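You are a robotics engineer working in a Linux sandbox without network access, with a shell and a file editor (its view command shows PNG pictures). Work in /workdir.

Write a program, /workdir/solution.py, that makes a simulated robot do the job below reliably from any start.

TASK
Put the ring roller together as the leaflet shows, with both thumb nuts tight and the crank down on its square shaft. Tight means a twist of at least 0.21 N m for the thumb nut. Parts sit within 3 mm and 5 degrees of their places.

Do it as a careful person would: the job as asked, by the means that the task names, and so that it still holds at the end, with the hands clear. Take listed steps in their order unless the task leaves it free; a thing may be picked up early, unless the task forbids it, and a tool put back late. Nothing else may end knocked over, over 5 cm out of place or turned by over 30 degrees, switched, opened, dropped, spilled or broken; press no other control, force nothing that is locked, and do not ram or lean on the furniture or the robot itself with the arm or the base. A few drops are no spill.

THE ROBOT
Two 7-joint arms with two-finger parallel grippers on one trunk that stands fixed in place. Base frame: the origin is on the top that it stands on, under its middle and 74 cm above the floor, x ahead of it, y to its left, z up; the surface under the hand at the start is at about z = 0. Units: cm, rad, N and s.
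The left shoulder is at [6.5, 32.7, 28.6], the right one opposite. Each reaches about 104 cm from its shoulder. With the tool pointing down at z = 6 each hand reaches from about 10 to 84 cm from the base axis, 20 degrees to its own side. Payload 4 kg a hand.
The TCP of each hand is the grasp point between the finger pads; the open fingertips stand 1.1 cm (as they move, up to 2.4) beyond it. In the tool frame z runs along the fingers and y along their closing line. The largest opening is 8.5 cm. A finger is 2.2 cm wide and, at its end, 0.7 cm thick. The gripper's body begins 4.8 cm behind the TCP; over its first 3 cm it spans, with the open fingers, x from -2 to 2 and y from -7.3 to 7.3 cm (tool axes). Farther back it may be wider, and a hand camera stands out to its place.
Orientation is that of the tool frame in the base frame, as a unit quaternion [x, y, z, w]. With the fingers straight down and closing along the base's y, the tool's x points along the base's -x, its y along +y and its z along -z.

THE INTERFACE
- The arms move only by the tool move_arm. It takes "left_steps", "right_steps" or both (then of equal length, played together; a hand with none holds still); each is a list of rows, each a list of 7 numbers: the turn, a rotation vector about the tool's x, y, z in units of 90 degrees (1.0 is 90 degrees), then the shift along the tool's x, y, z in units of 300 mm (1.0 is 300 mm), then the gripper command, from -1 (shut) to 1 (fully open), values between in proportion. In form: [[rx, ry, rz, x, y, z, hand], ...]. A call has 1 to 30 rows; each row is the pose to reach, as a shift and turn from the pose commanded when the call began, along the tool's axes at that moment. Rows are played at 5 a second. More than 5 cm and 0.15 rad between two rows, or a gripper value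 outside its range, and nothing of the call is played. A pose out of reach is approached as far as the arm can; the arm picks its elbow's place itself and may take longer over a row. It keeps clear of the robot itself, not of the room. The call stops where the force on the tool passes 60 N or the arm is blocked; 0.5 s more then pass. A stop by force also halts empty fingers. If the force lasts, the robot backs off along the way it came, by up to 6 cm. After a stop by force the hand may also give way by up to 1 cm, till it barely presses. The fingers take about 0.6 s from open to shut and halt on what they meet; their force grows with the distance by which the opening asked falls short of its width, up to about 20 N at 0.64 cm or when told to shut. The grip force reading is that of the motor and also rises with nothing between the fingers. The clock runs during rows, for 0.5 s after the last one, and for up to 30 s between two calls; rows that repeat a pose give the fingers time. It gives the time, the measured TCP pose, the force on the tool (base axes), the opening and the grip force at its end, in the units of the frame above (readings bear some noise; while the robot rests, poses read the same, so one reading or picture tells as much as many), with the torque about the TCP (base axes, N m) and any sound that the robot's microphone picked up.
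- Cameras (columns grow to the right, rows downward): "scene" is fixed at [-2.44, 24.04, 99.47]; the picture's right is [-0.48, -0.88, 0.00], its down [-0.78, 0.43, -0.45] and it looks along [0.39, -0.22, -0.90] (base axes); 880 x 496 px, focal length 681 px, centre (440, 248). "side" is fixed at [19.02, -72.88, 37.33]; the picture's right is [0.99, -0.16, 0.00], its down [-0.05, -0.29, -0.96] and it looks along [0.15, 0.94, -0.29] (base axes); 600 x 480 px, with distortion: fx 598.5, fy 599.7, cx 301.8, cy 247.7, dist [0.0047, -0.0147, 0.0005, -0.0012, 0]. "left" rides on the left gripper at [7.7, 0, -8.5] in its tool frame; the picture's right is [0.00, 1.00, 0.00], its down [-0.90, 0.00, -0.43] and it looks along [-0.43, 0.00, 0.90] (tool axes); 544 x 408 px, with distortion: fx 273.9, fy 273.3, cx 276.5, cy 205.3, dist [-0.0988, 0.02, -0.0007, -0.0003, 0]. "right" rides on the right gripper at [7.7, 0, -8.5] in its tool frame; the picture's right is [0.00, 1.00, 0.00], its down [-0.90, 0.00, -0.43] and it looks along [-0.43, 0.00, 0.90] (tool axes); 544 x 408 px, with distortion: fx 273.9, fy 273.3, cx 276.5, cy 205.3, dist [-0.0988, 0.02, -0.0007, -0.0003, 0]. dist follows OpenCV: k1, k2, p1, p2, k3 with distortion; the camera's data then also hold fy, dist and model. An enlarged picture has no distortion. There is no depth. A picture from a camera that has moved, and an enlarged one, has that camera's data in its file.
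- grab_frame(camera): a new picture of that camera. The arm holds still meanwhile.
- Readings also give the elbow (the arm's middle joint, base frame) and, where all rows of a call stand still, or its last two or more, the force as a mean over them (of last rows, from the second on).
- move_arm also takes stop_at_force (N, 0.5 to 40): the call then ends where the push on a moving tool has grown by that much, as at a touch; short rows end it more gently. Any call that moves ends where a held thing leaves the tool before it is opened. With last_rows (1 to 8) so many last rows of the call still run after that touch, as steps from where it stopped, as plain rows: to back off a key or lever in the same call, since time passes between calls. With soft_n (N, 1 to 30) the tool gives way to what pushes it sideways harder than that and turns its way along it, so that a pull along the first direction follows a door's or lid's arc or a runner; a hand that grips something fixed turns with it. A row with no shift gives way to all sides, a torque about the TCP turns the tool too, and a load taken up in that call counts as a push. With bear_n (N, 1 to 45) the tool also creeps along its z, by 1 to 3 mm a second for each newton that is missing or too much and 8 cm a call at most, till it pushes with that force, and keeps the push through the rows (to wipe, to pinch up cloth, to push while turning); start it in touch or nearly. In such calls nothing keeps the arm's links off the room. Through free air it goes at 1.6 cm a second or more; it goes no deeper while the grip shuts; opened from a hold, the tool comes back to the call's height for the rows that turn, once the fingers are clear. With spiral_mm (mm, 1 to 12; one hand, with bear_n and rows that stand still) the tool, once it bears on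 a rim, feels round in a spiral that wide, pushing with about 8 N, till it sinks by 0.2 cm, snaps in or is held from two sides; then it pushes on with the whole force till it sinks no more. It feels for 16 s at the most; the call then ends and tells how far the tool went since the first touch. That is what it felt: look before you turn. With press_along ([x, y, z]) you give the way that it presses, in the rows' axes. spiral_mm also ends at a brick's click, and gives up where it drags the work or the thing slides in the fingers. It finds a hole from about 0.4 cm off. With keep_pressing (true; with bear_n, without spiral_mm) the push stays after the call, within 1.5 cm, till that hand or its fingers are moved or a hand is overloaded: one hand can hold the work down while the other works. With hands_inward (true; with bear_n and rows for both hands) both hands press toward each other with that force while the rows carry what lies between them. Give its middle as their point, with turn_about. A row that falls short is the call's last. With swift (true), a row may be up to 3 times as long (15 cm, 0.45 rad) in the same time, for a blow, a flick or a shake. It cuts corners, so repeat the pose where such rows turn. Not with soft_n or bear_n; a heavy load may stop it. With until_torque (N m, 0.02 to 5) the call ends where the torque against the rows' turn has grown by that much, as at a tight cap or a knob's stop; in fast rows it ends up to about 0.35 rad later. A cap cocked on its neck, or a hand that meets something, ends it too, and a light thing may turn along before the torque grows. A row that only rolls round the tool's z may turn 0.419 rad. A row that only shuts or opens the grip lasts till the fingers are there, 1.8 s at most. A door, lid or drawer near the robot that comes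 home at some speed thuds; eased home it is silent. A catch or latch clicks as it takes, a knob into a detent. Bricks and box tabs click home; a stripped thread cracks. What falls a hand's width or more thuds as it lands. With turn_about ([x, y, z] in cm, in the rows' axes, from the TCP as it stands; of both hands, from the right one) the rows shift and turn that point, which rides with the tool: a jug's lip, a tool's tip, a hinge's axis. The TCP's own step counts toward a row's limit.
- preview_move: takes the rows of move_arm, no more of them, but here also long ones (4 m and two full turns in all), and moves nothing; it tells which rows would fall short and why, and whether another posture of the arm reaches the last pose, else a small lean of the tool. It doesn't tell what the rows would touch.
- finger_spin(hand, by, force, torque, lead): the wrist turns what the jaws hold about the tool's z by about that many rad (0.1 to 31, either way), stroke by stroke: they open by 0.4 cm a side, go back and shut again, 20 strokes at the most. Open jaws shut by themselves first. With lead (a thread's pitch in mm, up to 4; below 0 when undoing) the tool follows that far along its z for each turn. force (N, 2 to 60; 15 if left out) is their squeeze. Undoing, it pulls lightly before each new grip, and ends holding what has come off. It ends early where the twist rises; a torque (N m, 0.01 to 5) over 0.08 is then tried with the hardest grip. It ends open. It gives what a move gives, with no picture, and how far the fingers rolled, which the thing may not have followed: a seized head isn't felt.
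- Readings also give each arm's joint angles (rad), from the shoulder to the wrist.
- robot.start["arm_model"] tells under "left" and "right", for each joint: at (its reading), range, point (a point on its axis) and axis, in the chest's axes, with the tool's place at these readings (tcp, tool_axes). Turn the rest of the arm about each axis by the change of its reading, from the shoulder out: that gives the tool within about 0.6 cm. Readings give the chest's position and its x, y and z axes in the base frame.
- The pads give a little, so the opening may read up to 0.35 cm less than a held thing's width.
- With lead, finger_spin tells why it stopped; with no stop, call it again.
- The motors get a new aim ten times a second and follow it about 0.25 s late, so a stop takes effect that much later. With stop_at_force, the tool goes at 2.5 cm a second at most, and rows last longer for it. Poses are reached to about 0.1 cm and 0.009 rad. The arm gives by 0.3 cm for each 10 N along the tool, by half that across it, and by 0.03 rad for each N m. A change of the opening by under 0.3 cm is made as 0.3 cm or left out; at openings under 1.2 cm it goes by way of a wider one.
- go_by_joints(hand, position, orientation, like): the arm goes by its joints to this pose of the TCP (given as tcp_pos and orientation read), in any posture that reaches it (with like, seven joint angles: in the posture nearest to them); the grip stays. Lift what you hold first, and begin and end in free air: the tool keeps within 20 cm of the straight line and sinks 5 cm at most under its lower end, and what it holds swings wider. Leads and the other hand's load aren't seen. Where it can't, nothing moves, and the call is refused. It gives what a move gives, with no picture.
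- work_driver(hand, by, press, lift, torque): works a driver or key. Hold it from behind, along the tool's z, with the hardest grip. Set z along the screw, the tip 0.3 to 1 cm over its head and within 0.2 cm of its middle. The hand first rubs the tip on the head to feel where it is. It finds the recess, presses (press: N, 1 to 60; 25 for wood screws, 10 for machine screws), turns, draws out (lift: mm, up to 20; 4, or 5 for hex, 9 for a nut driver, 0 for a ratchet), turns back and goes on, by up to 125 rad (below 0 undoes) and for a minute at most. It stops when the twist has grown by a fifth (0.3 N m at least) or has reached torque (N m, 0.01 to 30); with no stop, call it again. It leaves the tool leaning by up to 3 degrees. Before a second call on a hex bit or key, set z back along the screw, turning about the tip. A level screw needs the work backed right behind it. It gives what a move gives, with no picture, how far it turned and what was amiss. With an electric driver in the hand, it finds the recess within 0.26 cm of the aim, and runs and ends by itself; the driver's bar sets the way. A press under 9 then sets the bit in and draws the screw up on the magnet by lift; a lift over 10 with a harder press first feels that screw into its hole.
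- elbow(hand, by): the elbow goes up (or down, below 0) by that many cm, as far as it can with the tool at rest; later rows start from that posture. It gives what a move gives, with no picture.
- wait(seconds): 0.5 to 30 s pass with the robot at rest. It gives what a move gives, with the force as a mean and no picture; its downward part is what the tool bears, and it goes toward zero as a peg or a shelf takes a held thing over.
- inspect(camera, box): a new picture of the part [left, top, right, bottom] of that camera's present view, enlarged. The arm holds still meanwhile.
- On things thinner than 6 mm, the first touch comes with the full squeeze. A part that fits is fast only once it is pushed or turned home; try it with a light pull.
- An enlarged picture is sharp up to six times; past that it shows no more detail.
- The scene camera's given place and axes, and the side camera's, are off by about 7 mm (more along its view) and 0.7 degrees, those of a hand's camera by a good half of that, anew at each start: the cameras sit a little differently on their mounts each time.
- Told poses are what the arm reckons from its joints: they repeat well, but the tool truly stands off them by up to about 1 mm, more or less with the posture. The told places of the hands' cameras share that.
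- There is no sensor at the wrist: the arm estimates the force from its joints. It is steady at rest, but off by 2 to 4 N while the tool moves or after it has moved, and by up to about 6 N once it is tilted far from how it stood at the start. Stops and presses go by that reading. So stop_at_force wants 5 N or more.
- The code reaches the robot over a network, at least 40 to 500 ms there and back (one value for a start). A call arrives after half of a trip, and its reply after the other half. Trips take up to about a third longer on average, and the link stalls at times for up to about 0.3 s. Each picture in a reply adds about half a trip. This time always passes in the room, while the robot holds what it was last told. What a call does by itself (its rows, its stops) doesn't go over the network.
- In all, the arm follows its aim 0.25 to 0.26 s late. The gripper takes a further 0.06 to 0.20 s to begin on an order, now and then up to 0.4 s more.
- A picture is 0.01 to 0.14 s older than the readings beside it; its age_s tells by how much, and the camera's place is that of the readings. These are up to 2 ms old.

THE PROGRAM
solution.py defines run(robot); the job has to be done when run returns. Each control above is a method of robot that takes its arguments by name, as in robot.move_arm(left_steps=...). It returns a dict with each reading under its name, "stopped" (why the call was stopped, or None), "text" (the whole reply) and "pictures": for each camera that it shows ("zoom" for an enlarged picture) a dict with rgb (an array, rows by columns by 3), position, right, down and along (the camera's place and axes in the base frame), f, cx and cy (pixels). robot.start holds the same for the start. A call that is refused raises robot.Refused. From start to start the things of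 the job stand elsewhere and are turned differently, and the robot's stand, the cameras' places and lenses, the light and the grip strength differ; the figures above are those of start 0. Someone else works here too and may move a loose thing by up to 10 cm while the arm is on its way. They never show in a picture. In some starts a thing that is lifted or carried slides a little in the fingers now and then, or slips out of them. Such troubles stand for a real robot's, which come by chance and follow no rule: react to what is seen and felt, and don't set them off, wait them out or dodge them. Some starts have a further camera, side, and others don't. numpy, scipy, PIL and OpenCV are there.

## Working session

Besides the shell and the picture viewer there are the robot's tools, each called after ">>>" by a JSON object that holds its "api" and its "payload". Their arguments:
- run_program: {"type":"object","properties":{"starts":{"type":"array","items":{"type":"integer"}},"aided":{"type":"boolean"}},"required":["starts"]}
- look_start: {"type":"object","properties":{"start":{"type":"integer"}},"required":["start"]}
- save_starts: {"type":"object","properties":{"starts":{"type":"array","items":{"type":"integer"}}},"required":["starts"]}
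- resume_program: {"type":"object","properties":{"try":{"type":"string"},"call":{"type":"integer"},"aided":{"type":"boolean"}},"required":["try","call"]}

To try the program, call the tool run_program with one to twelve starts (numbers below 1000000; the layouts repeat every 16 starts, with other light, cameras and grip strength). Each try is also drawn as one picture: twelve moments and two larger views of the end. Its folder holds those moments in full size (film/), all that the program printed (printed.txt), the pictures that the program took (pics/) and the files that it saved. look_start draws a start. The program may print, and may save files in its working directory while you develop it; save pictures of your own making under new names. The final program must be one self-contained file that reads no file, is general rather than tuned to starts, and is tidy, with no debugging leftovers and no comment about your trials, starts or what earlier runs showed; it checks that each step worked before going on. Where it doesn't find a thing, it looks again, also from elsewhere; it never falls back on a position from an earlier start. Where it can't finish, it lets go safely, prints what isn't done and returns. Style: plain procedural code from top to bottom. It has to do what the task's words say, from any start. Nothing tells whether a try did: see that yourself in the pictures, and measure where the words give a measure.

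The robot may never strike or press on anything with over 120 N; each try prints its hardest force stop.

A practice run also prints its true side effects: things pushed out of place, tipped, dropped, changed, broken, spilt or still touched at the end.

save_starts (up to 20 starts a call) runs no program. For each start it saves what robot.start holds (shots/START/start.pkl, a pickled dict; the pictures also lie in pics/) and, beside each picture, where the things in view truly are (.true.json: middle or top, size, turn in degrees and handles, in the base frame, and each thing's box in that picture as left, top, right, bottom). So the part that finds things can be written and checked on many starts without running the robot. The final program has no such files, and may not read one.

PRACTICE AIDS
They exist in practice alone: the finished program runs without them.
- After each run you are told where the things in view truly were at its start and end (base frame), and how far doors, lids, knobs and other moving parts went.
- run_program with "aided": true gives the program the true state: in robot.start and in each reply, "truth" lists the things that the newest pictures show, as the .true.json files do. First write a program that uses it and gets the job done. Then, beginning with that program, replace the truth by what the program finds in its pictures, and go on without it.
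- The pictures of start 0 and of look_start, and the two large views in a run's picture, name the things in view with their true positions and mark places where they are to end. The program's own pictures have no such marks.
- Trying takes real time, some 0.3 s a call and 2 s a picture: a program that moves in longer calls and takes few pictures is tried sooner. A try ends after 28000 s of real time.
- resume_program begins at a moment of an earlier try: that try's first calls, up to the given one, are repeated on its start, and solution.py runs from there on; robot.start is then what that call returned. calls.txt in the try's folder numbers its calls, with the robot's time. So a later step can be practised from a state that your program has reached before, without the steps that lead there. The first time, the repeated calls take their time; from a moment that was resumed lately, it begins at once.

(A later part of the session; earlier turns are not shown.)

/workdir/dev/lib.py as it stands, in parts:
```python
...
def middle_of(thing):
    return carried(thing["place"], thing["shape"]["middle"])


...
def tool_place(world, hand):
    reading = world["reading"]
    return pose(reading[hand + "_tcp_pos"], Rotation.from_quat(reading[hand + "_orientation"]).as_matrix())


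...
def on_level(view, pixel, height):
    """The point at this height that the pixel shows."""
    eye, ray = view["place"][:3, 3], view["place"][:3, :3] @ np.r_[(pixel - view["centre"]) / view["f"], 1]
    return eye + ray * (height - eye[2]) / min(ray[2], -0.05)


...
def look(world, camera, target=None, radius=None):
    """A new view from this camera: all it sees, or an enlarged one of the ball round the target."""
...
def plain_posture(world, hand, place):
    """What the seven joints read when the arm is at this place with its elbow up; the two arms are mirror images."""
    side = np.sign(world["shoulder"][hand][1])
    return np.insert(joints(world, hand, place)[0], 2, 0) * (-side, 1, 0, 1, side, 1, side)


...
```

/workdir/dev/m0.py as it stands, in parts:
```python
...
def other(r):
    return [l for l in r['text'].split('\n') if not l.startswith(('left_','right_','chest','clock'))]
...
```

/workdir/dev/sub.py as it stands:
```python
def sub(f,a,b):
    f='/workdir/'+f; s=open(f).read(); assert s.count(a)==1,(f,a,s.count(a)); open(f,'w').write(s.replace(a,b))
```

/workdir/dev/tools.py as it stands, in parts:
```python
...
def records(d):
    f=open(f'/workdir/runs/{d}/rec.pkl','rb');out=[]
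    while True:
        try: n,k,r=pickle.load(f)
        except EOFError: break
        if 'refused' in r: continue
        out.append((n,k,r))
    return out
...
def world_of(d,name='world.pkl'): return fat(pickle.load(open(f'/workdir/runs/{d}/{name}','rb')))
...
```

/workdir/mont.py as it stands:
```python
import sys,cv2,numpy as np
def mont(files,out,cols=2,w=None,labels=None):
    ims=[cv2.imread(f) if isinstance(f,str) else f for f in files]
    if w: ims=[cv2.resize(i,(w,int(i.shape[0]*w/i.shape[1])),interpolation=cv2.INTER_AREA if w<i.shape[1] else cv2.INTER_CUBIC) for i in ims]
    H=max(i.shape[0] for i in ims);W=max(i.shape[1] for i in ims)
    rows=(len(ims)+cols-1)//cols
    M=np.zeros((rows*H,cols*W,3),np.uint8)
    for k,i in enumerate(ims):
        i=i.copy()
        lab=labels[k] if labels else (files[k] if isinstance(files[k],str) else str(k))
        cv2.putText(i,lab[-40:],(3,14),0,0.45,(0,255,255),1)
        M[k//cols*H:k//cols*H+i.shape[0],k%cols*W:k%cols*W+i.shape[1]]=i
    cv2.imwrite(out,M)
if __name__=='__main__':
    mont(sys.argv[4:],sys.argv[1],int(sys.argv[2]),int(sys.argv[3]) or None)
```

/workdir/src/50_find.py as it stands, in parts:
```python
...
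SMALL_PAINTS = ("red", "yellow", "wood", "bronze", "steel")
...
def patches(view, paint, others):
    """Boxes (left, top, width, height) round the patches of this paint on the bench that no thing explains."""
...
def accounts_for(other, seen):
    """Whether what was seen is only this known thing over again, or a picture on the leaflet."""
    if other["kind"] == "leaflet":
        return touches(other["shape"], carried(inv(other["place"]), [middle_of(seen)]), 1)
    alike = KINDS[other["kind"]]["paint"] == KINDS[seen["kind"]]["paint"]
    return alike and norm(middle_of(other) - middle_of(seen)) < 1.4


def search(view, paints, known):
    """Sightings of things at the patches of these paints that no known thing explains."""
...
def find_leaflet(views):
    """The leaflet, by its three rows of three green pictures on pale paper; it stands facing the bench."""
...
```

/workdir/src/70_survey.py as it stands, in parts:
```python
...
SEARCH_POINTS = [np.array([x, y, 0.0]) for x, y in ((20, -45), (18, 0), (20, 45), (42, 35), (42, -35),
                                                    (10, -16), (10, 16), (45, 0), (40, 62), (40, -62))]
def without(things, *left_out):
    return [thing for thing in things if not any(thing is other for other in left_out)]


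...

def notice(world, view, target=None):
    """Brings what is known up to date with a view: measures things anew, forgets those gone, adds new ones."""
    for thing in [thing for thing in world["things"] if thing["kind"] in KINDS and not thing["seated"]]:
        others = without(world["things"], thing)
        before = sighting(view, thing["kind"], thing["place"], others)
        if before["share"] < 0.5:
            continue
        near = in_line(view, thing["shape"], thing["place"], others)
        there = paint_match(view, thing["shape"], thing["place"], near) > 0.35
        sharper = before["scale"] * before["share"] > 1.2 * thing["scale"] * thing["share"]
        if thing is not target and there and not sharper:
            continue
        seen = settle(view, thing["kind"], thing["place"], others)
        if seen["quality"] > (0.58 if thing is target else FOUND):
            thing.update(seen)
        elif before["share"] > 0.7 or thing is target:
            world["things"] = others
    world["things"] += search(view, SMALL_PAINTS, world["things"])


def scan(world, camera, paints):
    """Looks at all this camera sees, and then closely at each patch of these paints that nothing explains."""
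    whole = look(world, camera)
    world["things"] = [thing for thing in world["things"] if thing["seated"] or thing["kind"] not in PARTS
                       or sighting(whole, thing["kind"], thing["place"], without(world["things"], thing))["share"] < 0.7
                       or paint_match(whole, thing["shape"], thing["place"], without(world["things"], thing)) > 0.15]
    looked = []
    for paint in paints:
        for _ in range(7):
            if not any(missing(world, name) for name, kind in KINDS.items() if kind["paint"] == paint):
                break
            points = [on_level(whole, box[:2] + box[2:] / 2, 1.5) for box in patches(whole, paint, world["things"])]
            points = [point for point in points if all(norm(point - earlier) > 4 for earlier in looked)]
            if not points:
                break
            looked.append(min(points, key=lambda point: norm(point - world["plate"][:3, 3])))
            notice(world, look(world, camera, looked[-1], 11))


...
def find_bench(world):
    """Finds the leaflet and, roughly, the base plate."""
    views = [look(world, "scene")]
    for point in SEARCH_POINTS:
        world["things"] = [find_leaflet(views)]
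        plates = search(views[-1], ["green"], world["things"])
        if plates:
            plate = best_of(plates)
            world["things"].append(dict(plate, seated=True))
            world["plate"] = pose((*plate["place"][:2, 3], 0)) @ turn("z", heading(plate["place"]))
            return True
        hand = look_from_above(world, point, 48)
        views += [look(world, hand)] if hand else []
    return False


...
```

```bash
cd /workdir && python - <<'E'
import sys;sys.path.insert(0,'dev')
from sub import sub
sub('src/70_survey.py','''    views = [look(world, "scene")]
    for point in SEARCH_POINTS:
        world["things"] = [find_leaflet(views)]
        plates = search(views[-1], ["green"], world["things"])
        if plates:
''','''    views, plates = [look(world, "scene")], []
    for point in SEARCH_POINTS:
        leaflet = find_leaflet(views)
        world["things"] = [leaflet] * int(leaflet["quality"] > 6)
        plates += search(views[-1], ["green"], world["things"])
        if plates and world["things"]:
''')
E
grep -n -E 'drive|roller' runs/022_start103/log.txt | grep -v roller_rest | cut -c1-200 | head -50
```

```text
32:[  51.7]   <settle> explain roller[ 25.75 -40.76   2.49] t90 h20 q0.44 s1.00
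33:[  51.7]   <settle> explain roller[ 26.27 -40.91   2.49] t90 h84 q0.44 s1.00
34:[  51.7]   <settle> explain drive[ 25.27 -41.     3.57] t46 h120 q0.42 s1.00
39:[  51.7]   <settle> explain roller[18.8  -0.65  1.5 ] t0 h1 q0.72 s1.00
40:[  51.7]   <settle> explain drive[18.26 -0.44  4.45] t0 h39 q0.53 s1.00
41:[  51.7]   <settle> explain roller[ 6.99 -0.59  2.49] t90 h-3 q0.57 s0.35
42:[  51.7]   <settle> explain roller[6.64 0.06 2.49] t90 h84 q0.50 s0.39
43:[  51.7]   <settle> explain roller[ 6.98 -0.59  2.49] t90 h4 q0.58 s0.35
44:[  51.7]   <settle> explain roller[ 6.99 -0.59  2.49] t90 h-3 q0.57 s0.35
45:[  51.7]   <settle> explain roller[6.66 0.24 2.49] t90 h-100 q0.49 s0.40
46:[  51.7]   <settle> explain roller[ 6.98 -0.59  2.49] t90 h1 q0.59 s0.34
47:[  51.7]   <search> cpu 1.2 ['nut[23.09 11.06  0.75] t0 h1 q0.81 s1.00', 'nut[16.91  8.27  0.75] t0 h0 q0.81 s1.00', 'roller[18.8  -0.65  1.5 ] t0 h1 q0.72 s1.00']
53:[  51.7]   <settle> explain roller[40.49 28.72  1.5 ] t0 h-2 q0.66 s0.38
58:[  51.7]   <settle> explain roller[ 7.   -0.59  2.49] t90 h1 q0.60 s0.36
59:[  51.7]   <settle> explain roller[6.62 0.11 2.49] t90 h-96 q0.49 s0.40
60:[  51.7]   <settle> explain roller[ 7.01 -0.84  2.49] t90 h1 q0.56 s0.34
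63:[  51.7]   <settle> explain roller[ 26.27 -42.06   2.49] t90 h9 q0.51 s1.00
64:[  51.7]   <settle> explain roller[ 26.3  -41.64   2.49] t90 h-103 q0.44 s1.00
65:[  51.7]   <settle> explain drive[ 25.3  -40.98   3.57] t46 h-167 q0.41 s1.00
66:[  51.7]   <search> cpu 2.5 ['roller[ 26.27 -42.06   2.49] t90 h9 q0.51 s1.00']
68:[  51.7]   <settle> notice roller[ 26.26 -42.06   2.49] t90 h9 q0.52 s1.00
71:[  51.7]   <settle> explain roller[40.48 28.71  1.5 ] t0 h2 q0.78 s1.00
72:[  51.7]   <settle> explain drive[39.59 28.46  4.45] t0 h63 q0.53 s1.00
73:[  51.7]   <settle> explain roller[46.42 15.5   2.49] t90 h102 q0.45 s0.63
74:[  51.7]   <search> cpu 1.7 ['roller[40.48 28.71  1.5 ] t0 h2 q0.78 s1.00']
78:[  51.7]   <settle> notice roller[ 26.27 -42.07   2.49] t90 h-174 q0.50 s1.00
85:[  74.6]   <settle> explain drive[ 27.51 -41.94   2.49] t90 h-15 q0.72 s0.81
86:[  74.6]   <settle> explain drive[ 26.89 -42.43   3.56] t46 h-12 q0.47 s0.90
87:[  74.6]   <settle> explain roller[ 26.29 -42.45   2.49] t90 h125 q0.44 s0.77
88:[  74.6]   <settle> explain drive[ 27.51 -41.94   2.5 ] t90 h98 q0.77 s0.81
89:[  74.6]   <settle> explain roller[ 26.39 -42.35   2.49] t90 h-172 q0.46 s0.65
92:[  74.6]   <settle> explain drive[ 27.5  -42.     2.49] t90 h96 q0.63 s0.82
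93:[  74.6]   <settle> explain drive[ 26.92 -42.41   3.57] t46 h43 q0.46 s0.90
94:[  74.6]   <settle> explain drive[ 27.5  -41.92   2.5 ] t90 h-82 q0.77 s0.82
95:[  74.6]   <settle> explain roller[ 26.29 -42.42   2.49] t90 h128 q0.41 s0.77
98:[  74.6]   <settle> explain drive[ 27.51 -42.01   2.49] t90 h96 q0.63 s0.82
99:[  74.6]   <settle> explain roller[ 27.37 -42.3    2.49] t90 h140 q0.40 s0.80
100:[  74.6]   <settle> explain drive[ 26.83 -42.43   3.56] t46 h-11 q0.46 s0.88
101:[  74.6]   <settle> explain roller[ 26.32 -42.43   2.49] t90 h125 q0.46 s0.76
102:[  74.6]   <settle> explain drive[ 27.51 -41.92   2.5 ] t90 h98 q0.77 s0.81
109:[  74.6]   <settle> explain drive[ 27.49 -41.9    2.5 ] t90 h-5 q0.67 s0.86
110:[  74.6]   <settle> explain drive[ 27.23 -42.22   3.29] t67 h69 q0.52 s0.94
111:[  74.6]   <settle> explain drive[ 27.49 -41.9    2.5 ] t90 h98 q0.72 s0.86
131:[ 111.7]   <settle> explain drive[22.3   8.19  4.5 ] t7 h69 q0.41 s0.56
132:[ 111.7]   <settle> explain drive[23.11 16.79 10.45] t0 h-4 q0.48 s0.48
172:[ 162.2]   <settle> explain roller[19.01 -0.89  1.5 ] t0 h-2 q0.74 s1.00
173:[ 162.2]   <settle> explain drive[20.23 -3.08  4.45] t0 h-2 q0.47 s0.91
174:[ 162.2]   <search> cpu 0.3 ['roller[19.01 -0.89  1.5 ] t0 h-2 q0.74 s1.00']
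178:[ 162.2]   <settle> explain roller[ 26.4  -42.17   2.79] t10 h-3 q0.41 s0.80
179:[ 162.2]   <settle> explain roller[ 26.82 -42.1    2.49] t90 h143 q0.48 s0.77
```

```bash
cd /workdir && python - <<'E'
import sys;sys.path.insert(0,'dev')
from sub import sub
sub('src/50_find.py','''    return alike and norm(middle_of(other) - middle_of(seen)) < 1.4
''','''    reach = 0.8 * min(other["shape"]["radius"], seen["shape"]["radius"])
    return alike and norm(middle_of(other) - middle_of(seen)) < reach
''')
sub('src/70_survey.py','''def notice(world, view, target=None):''','''def beyond_doubt(world, target=None):
    """The things that are known too well for a new sighting to take their place."""
    return [thing for thing in world["things"] if thing["seated"] or thing is target or thing["quality"] > 0.68]


def notice(world, view, target=None):''')
sub('src/70_survey.py','''    world["things"] += search(view, SMALL_PAINTS, world["things"])
''','''    for seen in search(view, SMALL_PAINTS, beyond_doubt(world, target)):
        rivals = [thing for thing in world["things"] if accounts_for(thing, seen)]
        if all(seen["quality"] > thing["quality"] for thing in rivals):
            world["things"] = without(world["things"], *rivals) + [seen]
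''')
sub('src/70_survey.py','''            points = [on_level(whole, box[:2] + box[2:] / 2, 1.5) for box in patches(whole, paint, world["things"])]
''','''            points = [on_level(whole, box[:2] + box[2:] / 2, 1.5) for box in patches(whole, paint, beyond_doubt(world))]
''')
E
dev/lg 022_start104 'STEP 7' 'STEP 8' 210 | head -70
```

```text
[ 460.1] === STEP 7 nut after call 207
[ 460.1]   <survey> ['crank[38.71 -6.37  2.97] t15 h-133 q0.82 s1.00', 'nut[40.27 19.36  0.75] t0 h1 q0.73 s1.00', 'bush[28.19 10.43  3.75] t0 h-2 q0.89 s0.89', 'bush[28.2   1.43  3.75] t0 h-107 q0.92 s0.90', '
[ 460.1]   <best_plan> nut right c1.5 open5.0 w3.0 g[0.   0.   2.55] tilt 0/0 goal[28.2   1.43  6.5 ] t0 h-45
[ 460.1]   <best_plan> nut right c1.5 open5.0 w3.0 g[0.   0.   2.55] tilt 0/0 goal[28.2   1.43  6.5 ] t0 h-45
[ 463.2] #208 mv right 22  p [26.89, -2.11, 18.79] w 5.01 F [-1.1, 3.3, -0.3] Mz -0.04 q [ 1.9  0.8  1.6  2.  -0.8  1.3 -3.1]  right hand out of reach, approached as far as the arm can: row 7 (row 7: the arm wo
[ 464.1] #209 mv right 4  p [26.91, -2.09, 19.21] w 5.04 F [0.2, 0.9, -2.1] Mz -0.12 q [ 1.9  0.8  1.6  2.  -0.8  1.3 -3.1]  right hand out of reach, approached as far as the arm can: row 1 (row 1: the arm woul
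[ 465.0] #210 mv right 16  p [26.91, -2.11, 19.18] w 5.04 F [0.2, 0.9, -2.1] Mz -0.11 q [ 1.9  0.8  1.6  2.  -0.8  1.3 -3.1]  right hand out of reach, approached as far as the arm can: row 1 (row 1: the arm wou
[ 465.9] #211 mv right 22  p [26.91, -2.1, 19.19] w 5.04 F [0.1, 0.9, -2.1] Mz -0.12 q [ 1.9  0.8  1.6  2.  -0.8  1.3 -3.1]  right hand out of reach, approached as far as the arm can: row 1 (row 1: the arm woul
[ 466.8] #212 mv right 3  p [26.91, -2.1, 19.19] w 5.04 F [0.1, 0.9, -2.1] Mz -0.12 q [ 1.9  0.8  1.6  2.  -0.8  1.3 -3.1]  right hand out of reach, approached as far as the arm can: row 1 (row 1: the arm would
[ 467.7] #213 mv right 16  p [26.91, -2.1, 19.19] w 5.04 F [0.2, 0.9, -2.1] Mz -0.13 q [ 1.9  0.8  1.6  2.  -0.8  1.3 -3.1]  right hand out of reach, approached as far as the arm can: row 1 (row 1: the arm woul
[ 467.7]   <best_plan> nut right c1.6 open5.0 w3.0 g[0.   0.   2.55] tilt 0/0 goal[28.2   1.43  6.5 ] t0 h30
[ 468.6] #214 mv right 22  p [26.91, -2.1, 19.19] w 5.04 F [0.1, 0.8, -2.1] Mz -0.12 q [ 1.9  0.8  1.6  2.  -0.8  1.3 -3.1]  right hand out of reach, approached as far as the arm can: row 1 (row 1: the arm woul
[ 469.5] #215 mv right 3  p [26.91, -2.1, 19.19] w 5.04 F [0.1, 0.9, -2.1] Mz -0.12 q [ 1.9  0.8  1.6  2.  -0.8  1.3 -3.1]  right hand out of reach, approached as far as the arm can: row 1 (row 1: the arm would
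[ 470.4] #216 mv right 22  p [26.91, -2.1, 19.19] w 5.04 F [0.1, 1.0, -2.1] Mz -0.13 q [ 1.9  0.8  1.6  2.  -0.8  1.3 -3.1]  right hand out of reach, approached as far as the arm can: row 1 (row 1: the arm woul
[ 471.3] #217 mv right 22  p [26.91, -2.1, 19.19] w 5.04 F [0.1, 0.9, -2.1] Mz -0.12 q [ 1.9  0.8  1.6  2.  -0.8  1.3 -3.1]  right hand out of reach, approached as far as the arm can: row 1 (row 1: the arm woul
[ 472.1] #218 mv right 3  p [26.91, -2.1, 19.19] w 5.04 F [0.2, 0.9, -2.1] Mz -0.12 q [ 1.9  0.8  1.6  2.  -0.8  1.3 -3.1]  right hand out of reach, approached as far as the arm can: row 1 (row 1: the arm would
[ 473.1] #219 mv right 22  p [26.91, -2.1, 19.19] w 5.04 F [0.2, 0.9, -2.1] Mz -0.12 q [ 1.9  0.8  1.6  2.  -0.8  1.3 -3.1]  right hand out of reach, approached as far as the arm can: row 1 (row 1: the arm woul
[ 473.1]   <best_plan> nut right c2.0 open5.0 w3.0 g[-0.   -0.    2.55] tilt 0/0 goal[28.2   1.43  6.5 ] t0 h-45
[ 474.0] #220 mv right 22  p [26.91, -2.1, 19.19] w 5.04 F [0.1, 0.9, -2.1] Mz -0.13 q [ 1.9  0.8  1.6  2.  -0.8  1.3 -3.1]  right hand out of reach, approached as far as the arm can: row 1 (row 1: the arm woul
[ 474.9] #221 mv right 3  p [26.91, -2.1, 19.19] w 5.04 F [0.2, 0.9, -2.1] Mz -0.12 q [ 1.9  0.8  1.6  2.  -0.8  1.3 -3.1]  right hand out of reach, approached as far as the arm can: row 1 (row 1: the arm would
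[ 477.3] #222 mv right 7  p [36.61, 13.46, 14.32] w 5.01 F [-0.6, 0.7, -1.9] Mz -0.18 q [ 1.5  1.5  2.   1.4 -1.6  2.  -3.1]  right hand out of reach, approached as far as the arm can: row 5 (row 5: joint 6, 7 
[ 478.2] #223 mv right 22  p [36.47, 13.14, 14.34] w 5.01 F [0.3, 1.2, -1.8] Mz -0.15 q [ 1.6  1.4  1.9  1.4 -1.5  2.  -3.1]  right hand out of reach, approached as far as the arm can: row 1 (row 1: joint 7 at 
[ 479.3] #224 mv right 5  p [36.43, 13.03, 17.92] w 5.04 F [0.7, 2.7, -2.1] Mz -0.13 q [ 1.5  1.4  2.   1.3 -1.5  2.1 -3.1]  right hand out of reach, approached as far as the arm can: row 2 (row 2: joint 6, 7 a
[ 480.2] #225 mv right 3  p [36.9, 13.53, 17.31] w 5.01 F [0.8, 0.3, -0.8] Mz -0.07 q [ 1.5  1.4  2.   1.3 -1.5  2.1 -3.1]  right hand out of reach, approached as far as the arm can: row 1 (row 1: joint 6, 7 at
[ 480.2]   <best_plan> nut left c2.5 open5.0 w3.0 g[0.   0.   2.55] tilt 0/0 goal[28.2   1.43  6.5 ] t0 h-15
[ 481.3] #226 mv right 22  p [36.74, 12.89, 17.32] w 5.01 F [-0.8, 3.6, -1.1] Mz -0.06 q [ 1.5  1.4  2.   1.3 -1.5  2.  -3.1]  right hand out of reach, approached as far as the arm can: row 1 (row 1: joint 6, 7
[ 482.2] #227 mv right 4  p [36.81, 12.76, 20.19] w 5.01 F [0.4, 1.3, -0.6] Mz -0.12 q [ 1.5  1.4  2.   1.3 -1.5  2.1 -3.1]  right hand out of reach, approached as far as the arm can: row 1 (row 1: joint 6, 7 a
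[ 485.5] #228 mv left 14  p [38.88, 22.26, 14.22] w 4.95 F [-1.9, 17.4, 1.1] Mz -0.52 q [ 0.3  0.3 -0.   2.1 -0.1  0.7 -1. ]  left hand out of reach, approached as far as the arm can: row 13 (row 13: the arm wo
[ 485.5]   <best_plan> nut left c2.0 open5.0 w3.0 g[-0.   -0.    2.55] tilt 0/0 goal[28.2   1.43  6.5 ] t0 h-30
[ 485.5]   <pick> False
[ 485.5]   <survey> ['crank[38.71 -6.37  2.97] t15 h-133 q0.82 s1.00', 'nut[40.27 19.36  0.75] t0 h1 q0.73 s1.00', 'bush[28.19 10.43  3.75] t0 h-2 q0.89 s0.89', 'bush[28.2   1.43  3.75] t0 h-107 q0.92 s0.90', '
[ 485.5]   <best_plan> nut left c2.0 open5.0 w3.0 g[-0.   -0.    2.55] tilt 0/0 goal[28.2   1.43  6.5 ] t0 h-30
[ 485.5]   <best_plan> nut left c2.0 open5.0 w3.0 g[-0.   -0.    2.55] tilt 0/0 goal[28.2   1.43  6.5 ] t0 h-30
[ 486.6] #229 mv right 22  p [37.0, 11.69, 20.07] w 4.83 F [5.3, -9.9, -4.5] Mz -0.12 q [ 1.5  1.4  2.   1.4 -1.5  2.  -3. ]  right hand out of reach, approached as far as the arm can: row 1 (row 1: joint 6, 7 
[ 487.4] #230 mv right 3  p [36.9, 11.65, 22.08] w 4.83 F [3.6, -7.4, -2.1] Mz -0.3 q [ 1.5  1.3  2.   1.3 -1.4  2.  -3.1]  right hand out of reach, approached as far as the arm can: row 1 (row 1: joint 6, 7 at
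[ 495.8] #231 mv left 21  p [40.93, 18.43, 13.75] w 5.01 F [23.5, -26.3, -0.2] Mz 2.5 q [-0.3  1.4 -1.9  1.9  1.2  1.9 -0.2]  left hand out of reach, approached as far as the arm can: row 19 (row 19: the arm wo
[ 497.1] #232 mv left 20  p [39.51, 22.51, 14.81] w 4.95 F [-0.5, -1.3, -1.2] Mz -0.1 q [-0.4  1.3 -1.8  1.9  1.1  1.7 -0.3] STOP4 the arm was blocked (hand on the other arm); the commanded  stops so far: 1
[ 498.8] #233 mv left 4  p [39.1, 22.82, 32.58] w 4.95 F [0.8, 1.0, -2.0] Mz -0.1 q [-0.6  0.8 -1.8  1.6  0.7  1.8  0. ]  stops so far: 1
[ 504.1] #234 go_by_joints left 0 {'hand': 'left', 'position': [19.9868, 63.9924, 32.5], 'like': [-1.14660191889113, 0.08048429217716457, 0.0, 1.717574412434379, -1.1242671802126485e-16, 1.3435339489782498, 0.0
[ 508.9] #235 mv left 22  p [38.53, 23.14, 14.41] w 4.95 F [5.6, 5.9, -3.3] Mz 0.18 q [-0.3  0.4 -0.8  2.1  0.4  0.8  0.9]  left hand out of reach, approached as far as the arm can: row 21 (row 21: the arm woul
[ 508.9]   <best_plan> nut left c2.8 open5.0 w3.0 g[-0.   -0.    2.55] tilt 0/0 goal[28.2   1.43  6.5 ] t0 h15
[ 509.9] #236 mv right 22  p [33.2, 16.39, 23.35] w 5.07 F [-3.6, 7.5, 1.5] Mz -0.18 q [ 1.6  1.3  2.   1.4 -1.5  2.  -3.1]  right hand out of reach, approached as far as the arm can: row 1 (row 1: joint 6, 7 a
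[ 510.8] #237 mv right 3  p [33.45, 15.99, 25.35] w 5.07 F [-1.2, 2.8, 0.7] Mz 0.03 q [ 1.6  1.3  2.   1.4 -1.5  2.1 -3.1]  right hand out of reach, approached as far as the arm can: row 1 (row 1: joint 6, 7 at
[ 512.9] #238 mv left 11  p [40.14, 20.69, 14.35] w 4.95 F [21.8, -8.0, -8.1] Mz 2.03 q [-0.3  0.6 -0.9  2.   0.6  1.   1.3]  left hand out of reach, approached as far as the arm can: row 7 (row 7: the arm woul
[ 512.9]   <best_plan> nut right c3.8 open4.4 w3.0 g[-0.   -0.    2.55] tilt 0/0 goal[28.2   1.43  6.5 ] t0 h45
[ 518.0] #239 mv left 22  p [25.37, 60.67, 27.51] w 4.95 F [-0.2, 1.1, -1.8] Mz -0.09 q [-1.2  0.1 -0.2  1.8 -0.   1.2  0.4]  stops so far: 1
[ 519.4] #240 mv right 22  p [33.58, 15.24, 25.32] w 4.44 F [-1.3, 1.8, -0.2] Mz -0.23 q [ 1.6  1.3  2.1  1.4 -1.5  2.1 -3.1]  right hand out of reach, approached as far as the arm can: row 1 (row 1: joint 6, 7
[ 520.3] #241 mv right 2  p [33.58, 15.07, 26.42] w 4.44 F [1.6, 1.8, 0.4] Mz 0.11 q [ 1.6  1.2  2.1  1.4 -1.5  2.1 -3.1]  right hand out of reach, approached as far as the arm can: row 1 (row 1: joint 6, 7 at 
[ 521.2] #242 mv right 22  p [33.59, 15.07, 26.44] w 4.44 F [1.4, 2.0, 0.7] Mz 0.09 q [ 1.6  1.2  2.1  1.4 -1.5  2.1 -3.1]  right hand out of reach, approached as far as the arm can: row 1 (row 1: joint 6, 7 at
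[ 522.1] #243 mv right 22  p [33.56, 14.6, 26.44] w 4.44 F [0.7, 1.3, -0.3] Mz 0.12 q [ 1.6  1.2  2.1  1.4 -1.5  2.1 -3.1]  right hand out of reach, approached as far as the arm can: row 1 (row 1: joint 6, 7 at
[ 523.0] #244 mv right 2  p [33.55, 14.44, 27.47] w 4.44 F [0.8, 0.0, 0.4] Mz 0.08 q [ 1.6  1.2  2.   1.4 -1.5  2.1 -3.1]  right hand out of reach, approached as far as the arm can: row 1 (row 1: joint 6, 7 at 
[ 523.9] #245 mv right 22  p [33.56, 14.44, 27.44] w 4.44 F [0.7, 0.0, 0.5] Mz 0.08 q [ 1.6  1.2  2.   1.4 -1.5  2.1 -3.1]  right hand out of reach, approached as far as the arm can: row 1 (row 1: joint 6, 7 at
[ 523.9]   <best_plan> nut left c3.9 open3.9 w3.0 g[ 0.   -0.    2.55] tilt 0/0 goal[28.2   1.43  6.5 ] t0 h0
[ 524.9] #246 mv right 22  p [33.54, 13.84, 27.39] w 4.44 F [1.1, 1.1, -1.8] Mz 0.06 q [ 1.6  1.2  2.   1.4 -1.5  2.  -3.1]  right hand out of reach, approached as far as the arm can: row 1 (row 1: joint 6, 7 a
[ 525.8] #247 mv right 2  p [33.52, 13.7, 28.21] w 4.44 F [-1.0, 0.7, -1.6] Mz -0.13 q [ 1.6  1.2  2.1  1.4 -1.4  2.1 -3.1]  right hand out of reach, approached as far as the arm can: row 1 (row 1: joint 6, 7 a
[ 530.5] #248 mv left 12  p [40.29, 19.37, 9.49] w 3.87 F [0.5, 1.9, -0.8] Mz -0.12 q [ 0.3  0.5 -0.1  2.1  0.1  0.6 -0.2]  stops so far: 1
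[ 530.5]   <best_plan> nut left c3.6 open3.9 w3.0 g[ 0.   -0.    2.55] tilt 0/0 goal[28.2   1.43  6.5 ] t0 h-60
[ 531.8] #250 mv left 2 {'saf': 12} p [40.3, 19.4, 9.51] w 3.87 F [0.5, 1.9, -0.9] Mz -0.12 q [ 0.3  0.5 -0.1  2.1  0.1  0.6 -0.2]  left hand out of reach, approached as far as the arm can: row 1 (row 1: the ar
[ 533.2] #251 mv left 3  p [40.4, 19.4, 16.56] w 3.87 F [-0.3, 0.2, -1.3] Mz -0.21 q [ 0.3  0.3 -0.1  2.   0.1  0.8 -0.2]  stops so far: 1
[ 533.2]   <close_on> False
[ 533.2]   <pick> False
[ 537.3] #252 mv left 13  p [20.19, 64.04, 32.4] w 3.87 F [0.0, 0.0, -0.3] Mz -0.09 q [-0.6  0.1  0.6  1.7 -0.   1.3  0.1]  stops so far: 1
[ 538.2] #253 mv right 22  p [33.51, 13.2, 28.2] w 4.44 F [-0.3, 2.8, 0.8] Mz -0.1 q [ 1.6  1.2  2.1  1.4 -1.4  2.1 -3.1]  right hand out of reach, approached as far as the arm can: row 1 (row 1: joint 6, 7 at 
[ 539.8] #254 mv right 1  p [33.56, 13.0, 29.21] w 4.44 F [1.0, 3.0, 0.1] Mz 0.04 q [ 1.6  1.2  2.1  1.4 -1.4  2.1 -3.1]  right hand out of reach, approached as far as the arm can: row 1 (row 1: joint 6, 7 at i
[ 539.8]   <search> ['nut[40.26 19.34  0.75] t0 h0 q0.75 s1.00']
[ 539.8]   <survey> ['crank[38.71 -6.37  2.97] t15 h-133 q0.82 s1.00', 'bush[28.19 10.43  3.75] t0 h-2 q0.89 s0.89', 'bush[28.2   1.43  3.75] t0 h-107 q0.92 s0.90', 'roller[28.19 10.43  3.8 ] t0 h-14 q0.90 s0.9
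[ 539.8]   <best_plan> nut left c4.9 open5.0 w3.0 g[0.   0.   2.55] tilt 0/0 goal[28.2   1.43  6.5 ] t0 h-75
[ 539.8]   <best_plan> nut left c4.9 open5.0 w3.0 g[0.   0.   2.55] tilt 0/0 goal[28.2   1.43  6.5 ] t0 h-75
[ 542.4] #257 mv right 22  p [33.61, 12.47, 29.12] w 4.44 F [-1.1, 2.0, 0.8] Mz -0.11 q [ 1.6  1.2  2.1  1.4 -1.4  2.1 -3.1]  right hand out of reach, approached as far as the arm can: row 1 (row 1: joint 6, 7 
[ 543.3] #258 mv right 1  p [33.65, 12.29, 30.26] w 4.44 F [2.0, 2.5, 0.4] Mz -0.02 q [ 1.6  1.1  2.1  1.4 -1.4  2.1 -3.1]  right hand out of reach, approached as far as the arm can: row 1 (row 1: joint 6, 7 at
```

```bash
cd /workdir && cat dev/t_search.py; grep -h '<survey>' runs/022_*/log.txt | grep -o "[a-z_]*\[[^]]*\] t[0-9]* h[-0-9]* q[0-9.]*" | sed -e 's/\[.*q/ /' | python -c "
import sys,collections,numpy as np
d=collections.defaultdict(list)
for l in sys.stdin:
    k,q=l.split();d[k].append(float(q))
for k,v in d.items(): print(k,len(v),np.percentile(v,[0,5,25,50,95]).round(2))"
```

```text
"""search() from scratch in every recorded zoom picture, against the truth.  t_search.py run.. """
from tools import *
import lib,multiprocessing as mp
def one(d):
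    R=records(d);w=world_of(d);out=[];hit=[];cpu=0;n_=0
    old=d<'010';RESTS=[t for t in truth_of(int(d.split('start')[1])) if 'rest' in t['name']]
    for c in w['mount_error']: w['mount_error'][c]=w['mount_error'][c]@pose((0,.09,-.18)) if old else w['mount_error'][c]
    fixed=[t for t in w['things'] if t['kind'] in('plate','leaflet')];last=None;seenbox=set()
    for i,(n,k,r) in enumerate(R):
        if n!='inspect' or i<23 or k['box'][2]-k['box'][0]>400: continue
        v,rgb=view_at(w,R,i);rd=w['reading']
        if k['camera']!='scene' and (rd[k['camera']+'_grasp_force']>5 or norm(np.array(rd[k['camera']+'_tcp_pos'][:2])-w['plate'][:2,3])<8 and rd[k['camera']+'_tcp_pos'][2]<20): continue
        key=(k['camera'],tuple(np.round(v['place'][:3,3]/2)),tuple(np.round(np.array(k['box'])/8)))
        if key in seenbox: continue
        seenbox.add(key)
        tr=[t for t in r.get('truth',[]) if t['name'] in NAME and t['name']!='leaflet' and 'rest' not in t['name']]+RESTS
        t0=time.process_time();f=search(v,SMALL_PAINTS,fixed);cpu+=time.process_time()-t0;n_+=1
        tol=2.2 if d<'009' and k['camera']=='scene' else 1.0
        for x in f:
            near=[t for t in tr if NAME[t['name']]==x['kind'] and norm(middle_of(x)-t['centre'])<tol+(x['kind']=='crank')]
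            if not near: out.append('%s #%d %s FALSE %s'%(d,i,k['camera'],brief(x)))
            else: hit.append((x['kind'],x['quality']))
        for t in tr:
            name=NAME[t['name']];c=np.array(t['centre'])
            if c[2]>3.5 and name!='drive' or norm(c[:2]-w['plate'][:2,3])<7: continue
            p=project(v,c+np.array(list(product((-1,1),repeat=3)))*np.array([max(t['size'][:2]),max(t['size'][:2]),t['size'][2]])*.4)
            if (pick_pixels(v['covered'],p,1)==0).all() and not any(x['kind']==name and norm(middle_of(x)-c)<tol+1 for x in f): out.append('%s #%d %s MISS %s %s'%(d,i,k['camera'],name,c))
    return out,hit,cpu,n_
if __name__=='__main__':
    res=mp.Pool(2).map(one,sys.argv[1:] or ['009_start8','009_start2','008_start1','008_start12','008_start5','008_start14'],1)
    for r in res: print('\n'.join(r[0]))
    hit=sum((r[1] for r in res),[])
    for k in KINDS:
        q=[b for a,b in hit if a==k]
        if q: print(k,len(q),np.percentile(q,(0,10,50)))
    print('cpu per view %.2f'%(sum(r[2] for r in res)/sum(r[3] for r in res)))Traceback (most recent call last):
  File "<string>", line 5, in <module>
    k,q=l.split();d[k].append(float(q))
    ^^^
ValueError: not enough values to unpack (expected 2, got 1)
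```

```bash
cd /workdir && grep -E '^\[[ 0-9.]*\] #(20[89]|222|223|224|228|232|25[0-9]|26[0-9]) ' runs/022_start104/log.txt | grep -v inspect | cut -c10-520 | sed -e 's/ w [0-9.]* F [^]]*]//; s/hand out of reach, approached as far as the arm can//' | cut -c1-330; python - <<'E'
import sys;sys.path.insert(0,'dev')
from tools import *
R=records('022_start104');w=world_of('022_start104')
last=None
for i,(n,k,r) in enumerate(R[:209]):
    if 'right_tcp_pos' in r and n!='inspect' and ('right_steps' in k or k.get('hand')=='right'):
        w['reading']=r;q=np.array(r['right_joint angles']);p=plain_posture(w,'right',tool_place(w,'right'))
        if last is None or abs(q[2]-last)>.1 or i>200: print(i,n,len(k.get('right_steps',[])),np.round(r['right_tcp_pos']),q,p,np.round(r['right_elbow']));last=q[2]
print({k:v for k,v in R[0][2]['arm_model']['right'].items() if k=='range'})
E
```

```text
#208 move_arm right 22  p [26.89, -2.11, 18.79] Mz -0.04 q [ 1.9  0.8  1.6  2.  -0.8  1.3 -3.1]  right : row 7 (row 7: the arm would meet the robot's body; short by 0.5 cm and 0.035 rad)
#209 move_arm right 4  p [26.91, -2.09, 19.21] Mz -0.12 q [ 1.9  0.8  1.6  2.  -0.8  1.3 -3.1]  right : row 1 (row 1: the arm would meet the robot's body; short by 3.0 cm and 0.0 rad)
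#222 move_arm right 7  p [36.61, 13.46, 14.32] Mz -0.18 q [ 1.5  1.5  2.   1.4 -1.6  2.  -3.1]  right : row 5 (row 5: joint 6, 7 at its end (1 is at the shoulder); short by 2.3 cm and 0.0 rad)
#223 move_arm right 22  p [36.47, 13.14, 14.34] Mz -0.15 q [ 1.6  1.4  1.9  1.4 -1.5  2.  -3.1]  right : row 1 (row 1: joint 7 at its end (1 is at the shoulder); short by 2.1 cm and 0.122 rad)
#224 move_arm right 5  p [36.43, 13.03, 17.92] Mz -0.13 q [ 1.5  1.4  2.   1.3 -1.5  2.1 -3.1]  right : row 2 (row 2: joint 6, 7 at its end (1 is at the shoulder); short by 3.7 cm and 0.0 rad)
#228 move_arm left 14  p [38.88, 22.26, 14.22] Mz -0.52 q [ 0.3  0.3 -0.   2.1 -0.1  0.7 -1. ]  left : row 13 (row 13: the arm would meet the other arm; short by 2.5 cm and 0.017 rad)
#232 move_arm left 20  p [39.51, 22.51, 14.81] Mz -0.1 q [-0.4  1.3 -1.8  1.9  1.1  1.7 -0.3] stopped in row 4 (right hand): the arm was blocked (hand on the other arm); the commanded  stops so far: 1
#250 move_arm left 2 {'stop_at_force': 12} p [40.3, 19.4, 9.51] Mz -0.12 q [ 0.3  0.5 -0.1  2.1  0.1  0.6 -0.2]  left : row 1 (row 1: the arm would meet the other arm; short by 3.3 cm and 0.017 rad) | stops so far: 1
#251 move_arm left 3  p [40.4, 19.4, 16.56] Mz -0.21 q [ 0.3  0.3 -0.1  2.   0.1  0.8 -0.2]  stops so far: 1
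#252 move_arm left 13  p [20.19, 64.04, 32.4] Mz -0.09 q [-0.6  0.1  0.6  1.7 -0.   1.3  0.1]  stops so far: 1
#253 move_arm right 22  p [33.51, 13.2, 28.2] Mz -0.1 q [ 1.6  1.2  2.1  1.4 -1.4  2.1 -3.1]  right : row 1 (row 1: joint 6, 7 at its end (1 is at the shoulder); short by 1.8 cm and 0.105 rad) | stops so far: 1
#254 move_arm right 1  p [33.56, 13.0, 29.21] Mz 0.04 q [ 1.6  1.2  2.1  1.4 -1.4  2.1 -3.1]  right : row 1 (row 1: joint 6, 7 at its end (1 is at the shoulder); short by 3.3 cm and 0.0 rad) | stops so far: 1
#257 move_arm right 22  p [33.61, 12.47, 29.12] Mz -0.11 q [ 1.6  1.2  2.1  1.4 -1.4  2.1 -3.1]  right : row 1 (row 1: joint 6, 7 at its end (1 is at the shoulder); short by 1.8 cm and 0.105 rad) | stops so far: 1
#258 move_arm right 1  p [33.65, 12.29, 30.26] Mz -0.02 q [ 1.6  1.1  2.1  1.4 -1.4  2.1 -3.1]  right : row 1 (row 1: joint 6, 7 at its end (1 is at the shoulder); short by 2.3 cm and 0.0 rad) | stops so far: 1
#259 move_arm left 14  p [40.08, 19.36, 9.7] Mz 0.0 q [ 0.5  0.5  0.1  2.1 -0.1  0.6 -1.9]  stops so far: 1
#261 move_arm left 4 {'stop_at_force': 12} p [40.14, 19.2, 2.58] Mz -0.04 q [ 0.5  0.6  0.1  2.1 -0.2  0.4 -2. ]  stops so far: 1
#262 move_arm left 1  p [40.15, 19.19, 2.59] Mz -0.09 q [ 0.5  0.6  0.1  2.1 -0.2  0.4 -2. ]  stops so far: 1
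#263 move_arm right 22  p [33.58, 11.77, 30.15] Mz 0.01 q [ 1.6  1.1  2.1  1.4 -1.4  2.1 -3.1]  right : row 1 (row 1: joint 6, 7 at its end (1 is at the shoulder); short by 1.7 cm and 0.105 rad) | stops so far: 1
#264 move_arm right 1  p [33.56, 11.51, 31.21] Mz 0.06 q [ 1.6  1.1  2.1  1.4 -1.4  2.1 -3.1]  right : row 1 (row 1: joint 6, 7 at its end (1 is at the shoulder); short by 1.3 cm and 0.0 rad) | stops so far: 1
#265 move_arm left 13  p [39.23, 17.86, 7.64] Mz -0.22 q [ 0.5  0.5  0.1  2.1 -0.1  0.6 -2. ]  left : row 3 (row 3: the arm would meet the other arm; short by 2.2 cm and 0.157 rad) | stops so far: 1
#266 move_arm left 1  p [39.23, 17.86, 7.63] Mz -0.22 q [ 0.5  0.5  0.1  2.1 -0.1  0.6 -2. ]  stops so far: 1
#267 move_arm right 22  p [33.63, 10.96, 31.18] Mz -0.09 q [ 1.6  1.1  2.1  1.4 -1.4  2.  -3.1]  right : row 1 (row 1: joint 6, 7 at its end (1 is at the shoulder); short by 1.7 cm and 0.105 rad) | stops so far: 1
#268 go_by_joints right 0 {'hand': 'right', 'position': [20.0132, -64.0076, 32.5], 'like': [-1.14660191889113, 0.08048429217716457, 0.0, 1.717574412434379, -1.1242671802126482e-16, 1.3435339489782498, 0.01213790509481571], 'orientation': [0.8433914458128857, -0.5372996083468239, -5.1642831727150445e-17, -3.290011227725322e-17]} 
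#269 move_arm left 2  p [42.03, 19.89, 5.47] Mz 0.1 q [ 0.4  0.6  0.1  2.1 -0.2  0.5 -2. ]  stops so far: 1
2 move_arm 22 [ 33. -50.  33.] [ 0.04  0.02  0.64  1.76 -0.01  1.38  0.8 ] [-0.58  0.03  0.    1.74 -0.    1.38  0.78] [  7. -34.  71.]
3 move_arm 10 [ 20. -64.  32.] [-0.23  0.09  1.02  1.74 -0.08  1.35  0.14] [-1.15  0.08  0.    1.72  0.    1.34  0.01] [ 10. -35.  70.]
5 move_arm 18 [32.  6. 23.] [ 0.99  0.43  0.04  1.54 -0.02  1.16 -1.48] [ 0.97  0.44  0.    1.54 -0.    1.16 -1.5 ] [ 16. -18.  67.]
7 move_arm 22 [29.  7. 23.] [ 0.64  0.52 -0.65  1.52  0.33  1.21  1.02] [1.05 0.43 0.   1.54 0.   1.17 1.31] [ 23. -21.  65.]
10 move_arm 22 [ 29. -55.  30.] [-0.51  0.04  0.28  1.83 -0.02  1.28  0.47] [-0.77  0.05  0.    1.82 -0.01  1.28  0.45] [  7. -34.  71.]
11 move_arm 6 [ 20. -64.  33.] [-0.7   0.07  0.49  1.73 -0.04  1.34  0.06] [-1.15  0.08  0.    1.72 -0.    1.34  0.01] [  8. -36.  71.]
30 move_arm 4 [ 22. -49.  32.] [-0.5  -0.2   0.23  1.98  0.05  1.35 -0.34] [-0.77 -0.19  0.    1.98  0.01  1.35 -0.27] [ -1. -30.  70.]
32 move_arm 12 [22. -2. 32.] [ 0.25  0.18 -0.99  1.69  0.15  1.35 -1.78] [ 1.09  0.09  0.    1.71 -0.    1.33 -1.61] [ 13. -32.  70.]
41 move_arm 17 [ 20. -64.  33.] [-1.16  0.09 -0.01  1.71 -0.01  1.35  0.02] [-1.15  0.08  0.    1.71 -0.01  1.35  0.02] [  7. -36.  70.]
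55 move_arm 22 [33. 19. 14.] [ 0.79  0.9  -0.65  1.19  0.53  1.23 -1.55] [ 1.1   0.8   0.    1.21 -0.    1.14 -1.22] [ 29. -10.  55.]
58 move_arm 2 [34. 29.  3.] [ 0.98  1.22 -0.54  0.75  0.53  1.27 -1.38] [ 1.15  1.16  0.    0.77  0.    1.22 -1.17] [28. -1. 43.]
60 move_arm 7 [28. 10. 12.] [ 0.7   0.72 -0.64  1.61  0.49  0.98 -1.51] [ 1.1   0.61  0.    1.63 -0.    0.9  -1.09] [ 27. -16.  61.]
71 move_arm 20 [ 20. -64.  32.] [-1.01  0.08  0.17  1.72 -0.02  1.35  0.04] [-1.16  0.08  0.    1.72 -0.    1.34  0.02] [  7. -36.  70.]
103 move_arm 22 [18.  1. 14.] [ 0.65  0.48 -0.78  2.01  0.45  0.83 -0.56] [ 1.23  0.36  0.    2.03  0.    0.76 -0.1 ] [ 21. -22.  66.]
106 move_arm 2 [18. 13.  2.] [ 0.9   0.89 -0.67  1.75  0.76  0.77 -0.41] [1.32 0.76 0.   1.77 0.01 0.6  0.22] [27. -8. 56.]
108 move_arm 6 [28.  1. 12.] [ 0.46  0.64 -0.79  1.88  0.58  0.87 -0.23] [ 1.    0.49  0.    1.9  -0.    0.75  0.32] [ 28. -23.  63.]
112 move_arm 2 [28.  1.  5.] [ 0.55  0.75 -0.67  1.96  0.73  0.68 -0.36] [ 1.    0.63  0.    1.98 -0.    0.53  0.31] [ 31. -19.  60.]
116 move_arm 3 [28.  1. 12.] [ 0.46  0.63 -0.79  1.9   0.59  0.85 -0.24] [ 0.99  0.49  0.    1.92 -0.01  0.73  0.32] [ 28. -23.  63.]
119 move_arm 11 [ 47. -34.  12.] [-0.38  0.55 -0.5   1.89  0.35  0.79 -0.24] [-0.02  0.49  0.    1.9  -0.01  0.75  0.1 ] [ 26. -42.  65.]
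121 move_arm 2 [ 47. -34.   5.] [-0.28  0.68 -0.39  1.96  0.45  0.59 -0.33] [-0.01  0.63  0.    1.97  0.01  0.53  0.07] [ 31. -41.  62.]
123 move_arm 11 [35.  6.  9.] [ 0.6   0.74 -0.54  1.67  0.47  0.86 -0.81] [ 0.93  0.66  0.    1.69 -0.    0.79 -0.41] [ 30. -18.  60.]
134 move_arm 19 [ 20. -64.  33.] [-0.87  0.07  0.31  1.72 -0.02  1.35  0.04] [-1.15  0.08  0.    1.72 -0.    1.35  0.01] [  8. -36.  71.]
151 move_arm 22 [18. 17. 14.] [ 0.99  0.73 -0.6   1.5   0.45  1.06 -1.89] [ 1.34  0.64  0.    1.52  0.    0.98 -1.54] [ 22. -10.  60.]
156 move_arm 9 [28. 10. 12.] [ 0.61  0.79 -0.84  1.61  0.66  1.04 -0.84] [ 1.1   0.62  0.    1.63 -0.    0.89 -0.3 ] [ 31. -17.  59.]
165 move_arm 6 [28. 10. 10.] [ 0.45  1.11 -1.33  1.63  1.12  1.34  1.04] [1.1  0.65 0.   1.66 0.01 0.83 1.9 ] [ 40. -18.  48.]
167 move_arm 10 [28. 11. 10.] [ 1.7   0.87  1.04  1.68 -0.83  1.09 -1.2 ] [ 1.1   0.65  0.    1.66  0.    0.82 -1.9 ] [ 3. -1. 56.]
169 move_arm 10 [28. 10. 10.] [ 0.48  1.   -1.16  1.63  0.99  1.2   1.13] [1.1  0.65 0.   1.66 0.01 0.82 1.91] [ 38. -17.  52.]
171 move_arm 10 [28. 11. 10.] [ 1.73  0.91  1.12  1.69 -0.9   1.15 -1.14] [ 1.1   0.66  0.    1.66 -0.01  0.82 -1.88] [ 2.  0. 54.]
173 move_arm 10 [28. 10. 10.] [ 0.51  0.95 -1.08  1.63  0.92  1.14  1.18] [1.1  0.66 0.   1.66 0.01 0.83 1.91] [ 36. -17.  53.]
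175 move_arm 10 [28. 11. 10.] [ 1.74  0.93  1.15  1.69 -0.92  1.16 -1.13] [ 1.1   0.66  0.    1.66 -0.    0.82 -1.89] [ 1.  1. 54.]
177 move_arm 10 [28. 11. 10.] [ 0.5   0.97 -1.11  1.64  0.95  1.15  1.15] [1.1  0.66 0.   1.66 0.01 0.81 1.9 ] [ 37. -17.  53.]
179 move_arm 10 [28. 11.  9.] [ 1.75  0.94  1.17  1.69 -0.93  1.18 -1.12] [ 1.1   0.66  0.    1.66  0.01  0.82 -1.9 ] [ 1.  1. 53.]
181 move_arm 10 [28. 11.  9.] [ 0.52  0.95 -1.06  1.63  0.91  1.12  1.18] [1.1  0.66 0.   1.66 0.01 0.82 1.91] [ 36. -17.  54.]
183 move_arm 10 [28. 11.  9.] [ 1.72  0.9   1.09  1.69 -0.88  1.12 -1.16] [ 1.1   0.66  0.    1.66 -0.    0.81 -1.9 ] [ 2.  0. 54.]
185 move_arm 10 [28. 10.  9.] [ 0.52  0.94 -1.06  1.64  0.91  1.12  1.18] [1.1  0.66 0.   1.66 0.01 0.82 1.9 ] [ 36. -17.  54.]
187 move_arm 10 [28. 11.  9.] [ 1.72  0.9   1.09  1.69 -0.88  1.12 -1.16] [ 1.1   0.66  0.    1.66 -0.    0.82 -1.9 ] [ 2.  0. 54.]
189 move_arm 10 [28. 10.  9.] [ 0.52  0.95 -1.05  1.64  0.91  1.11  1.18] [1.1  0.66 0.   1.66 0.   0.81 1.91] [ 36. -17.  54.]
191 move_arm 10 [28. 11.  9.] [ 1.71  0.9   1.08  1.69 -0.88  1.11 -1.15] [ 1.1   0.66  0.    1.67 -0.    0.81 -1.89] [ 2.  0. 54.]
193 move_arm 10 [28. 11.  9.] [ 0.51  0.96 -1.09  1.64  0.94  1.14  1.17] [1.1  0.66 0.   1.66 0.01 0.81 1.91] [ 36. -17.  53.]
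195 move_arm 10 [28. 11.  9.] [ 1.73  0.93  1.13  1.69 -0.93  1.15 -1.11] [ 1.1   0.66  0.    1.67 -0.01  0.8  -1.88] [ 1.  1. 53.]
197 move_arm 10 [28. 10.  9.] [ 0.52  0.95 -1.06  1.64  0.92  1.12  1.18] [1.1  0.67 0.   1.66 0.   0.81 1.91] [ 36. -17.  53.]
199 move_arm 10 [28. 11.  9.] [ 1.72  0.91  1.1   1.7  -0.91  1.13 -1.13] [ 1.1   0.67  0.    1.67 -0.    0.8  -1.89] [ 2.  0. 54.]
201 move_arm 6 [28. 10.  9.] [ 0.73  0.76 -0.61  1.65  0.54  0.9   0.05] [1.1  0.67 0.   1.66 0.01 0.81 0.49] [ 28. -14.  59.]
202 finger_spin 0 [28. 10.  9.] [ 1.43  0.71  0.53  1.68 -0.45  0.87 -2.67] [ 1.1   0.67  0.    1.67 -0.    0.8  -3.06] [10. -6. 60.]
203 finger_spin 0 [28. 11.  9.] [ 1.46  0.72  0.58  1.69 -0.49  0.88 -2.82] [ 1.1   0.67  0.    1.67 -0.    0.8   3.04] [10. -5. 60.]
204 move_arm 1 [28. 11.  9.] [ 1.46  0.72  0.58  1.69 -0.49  0.88 -2.82] [ 1.1   0.67  0.    1.67 -0.    0.8   3.04] [10. -5. 60.]
205 move_arm 3 [28. 10. 16.] [ 1.5   0.61  0.64  1.61 -0.41  1.04 -2.88] [ 1.1   0.56  0.    1.59 -0.    0.98  3.04] [ 8. -9. 63.]
208 move_arm 22 [27. -2. 19.] [ 1.93  0.81  1.64  1.97 -0.84  1.34 -3.05] [ 0.98  0.29  0.    1.94 -0.    0.9   2.29] [-4. -4. 57.]
{'range': [[-3.05433, 3.05433], [-2.19911, 2.19911], [-3.05433, 3.05433], [0.03491, 2.53073], [-3.05433, 3.05433], [-2.04204, 2.04204], [-3.05433, 3.05433]]}
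```

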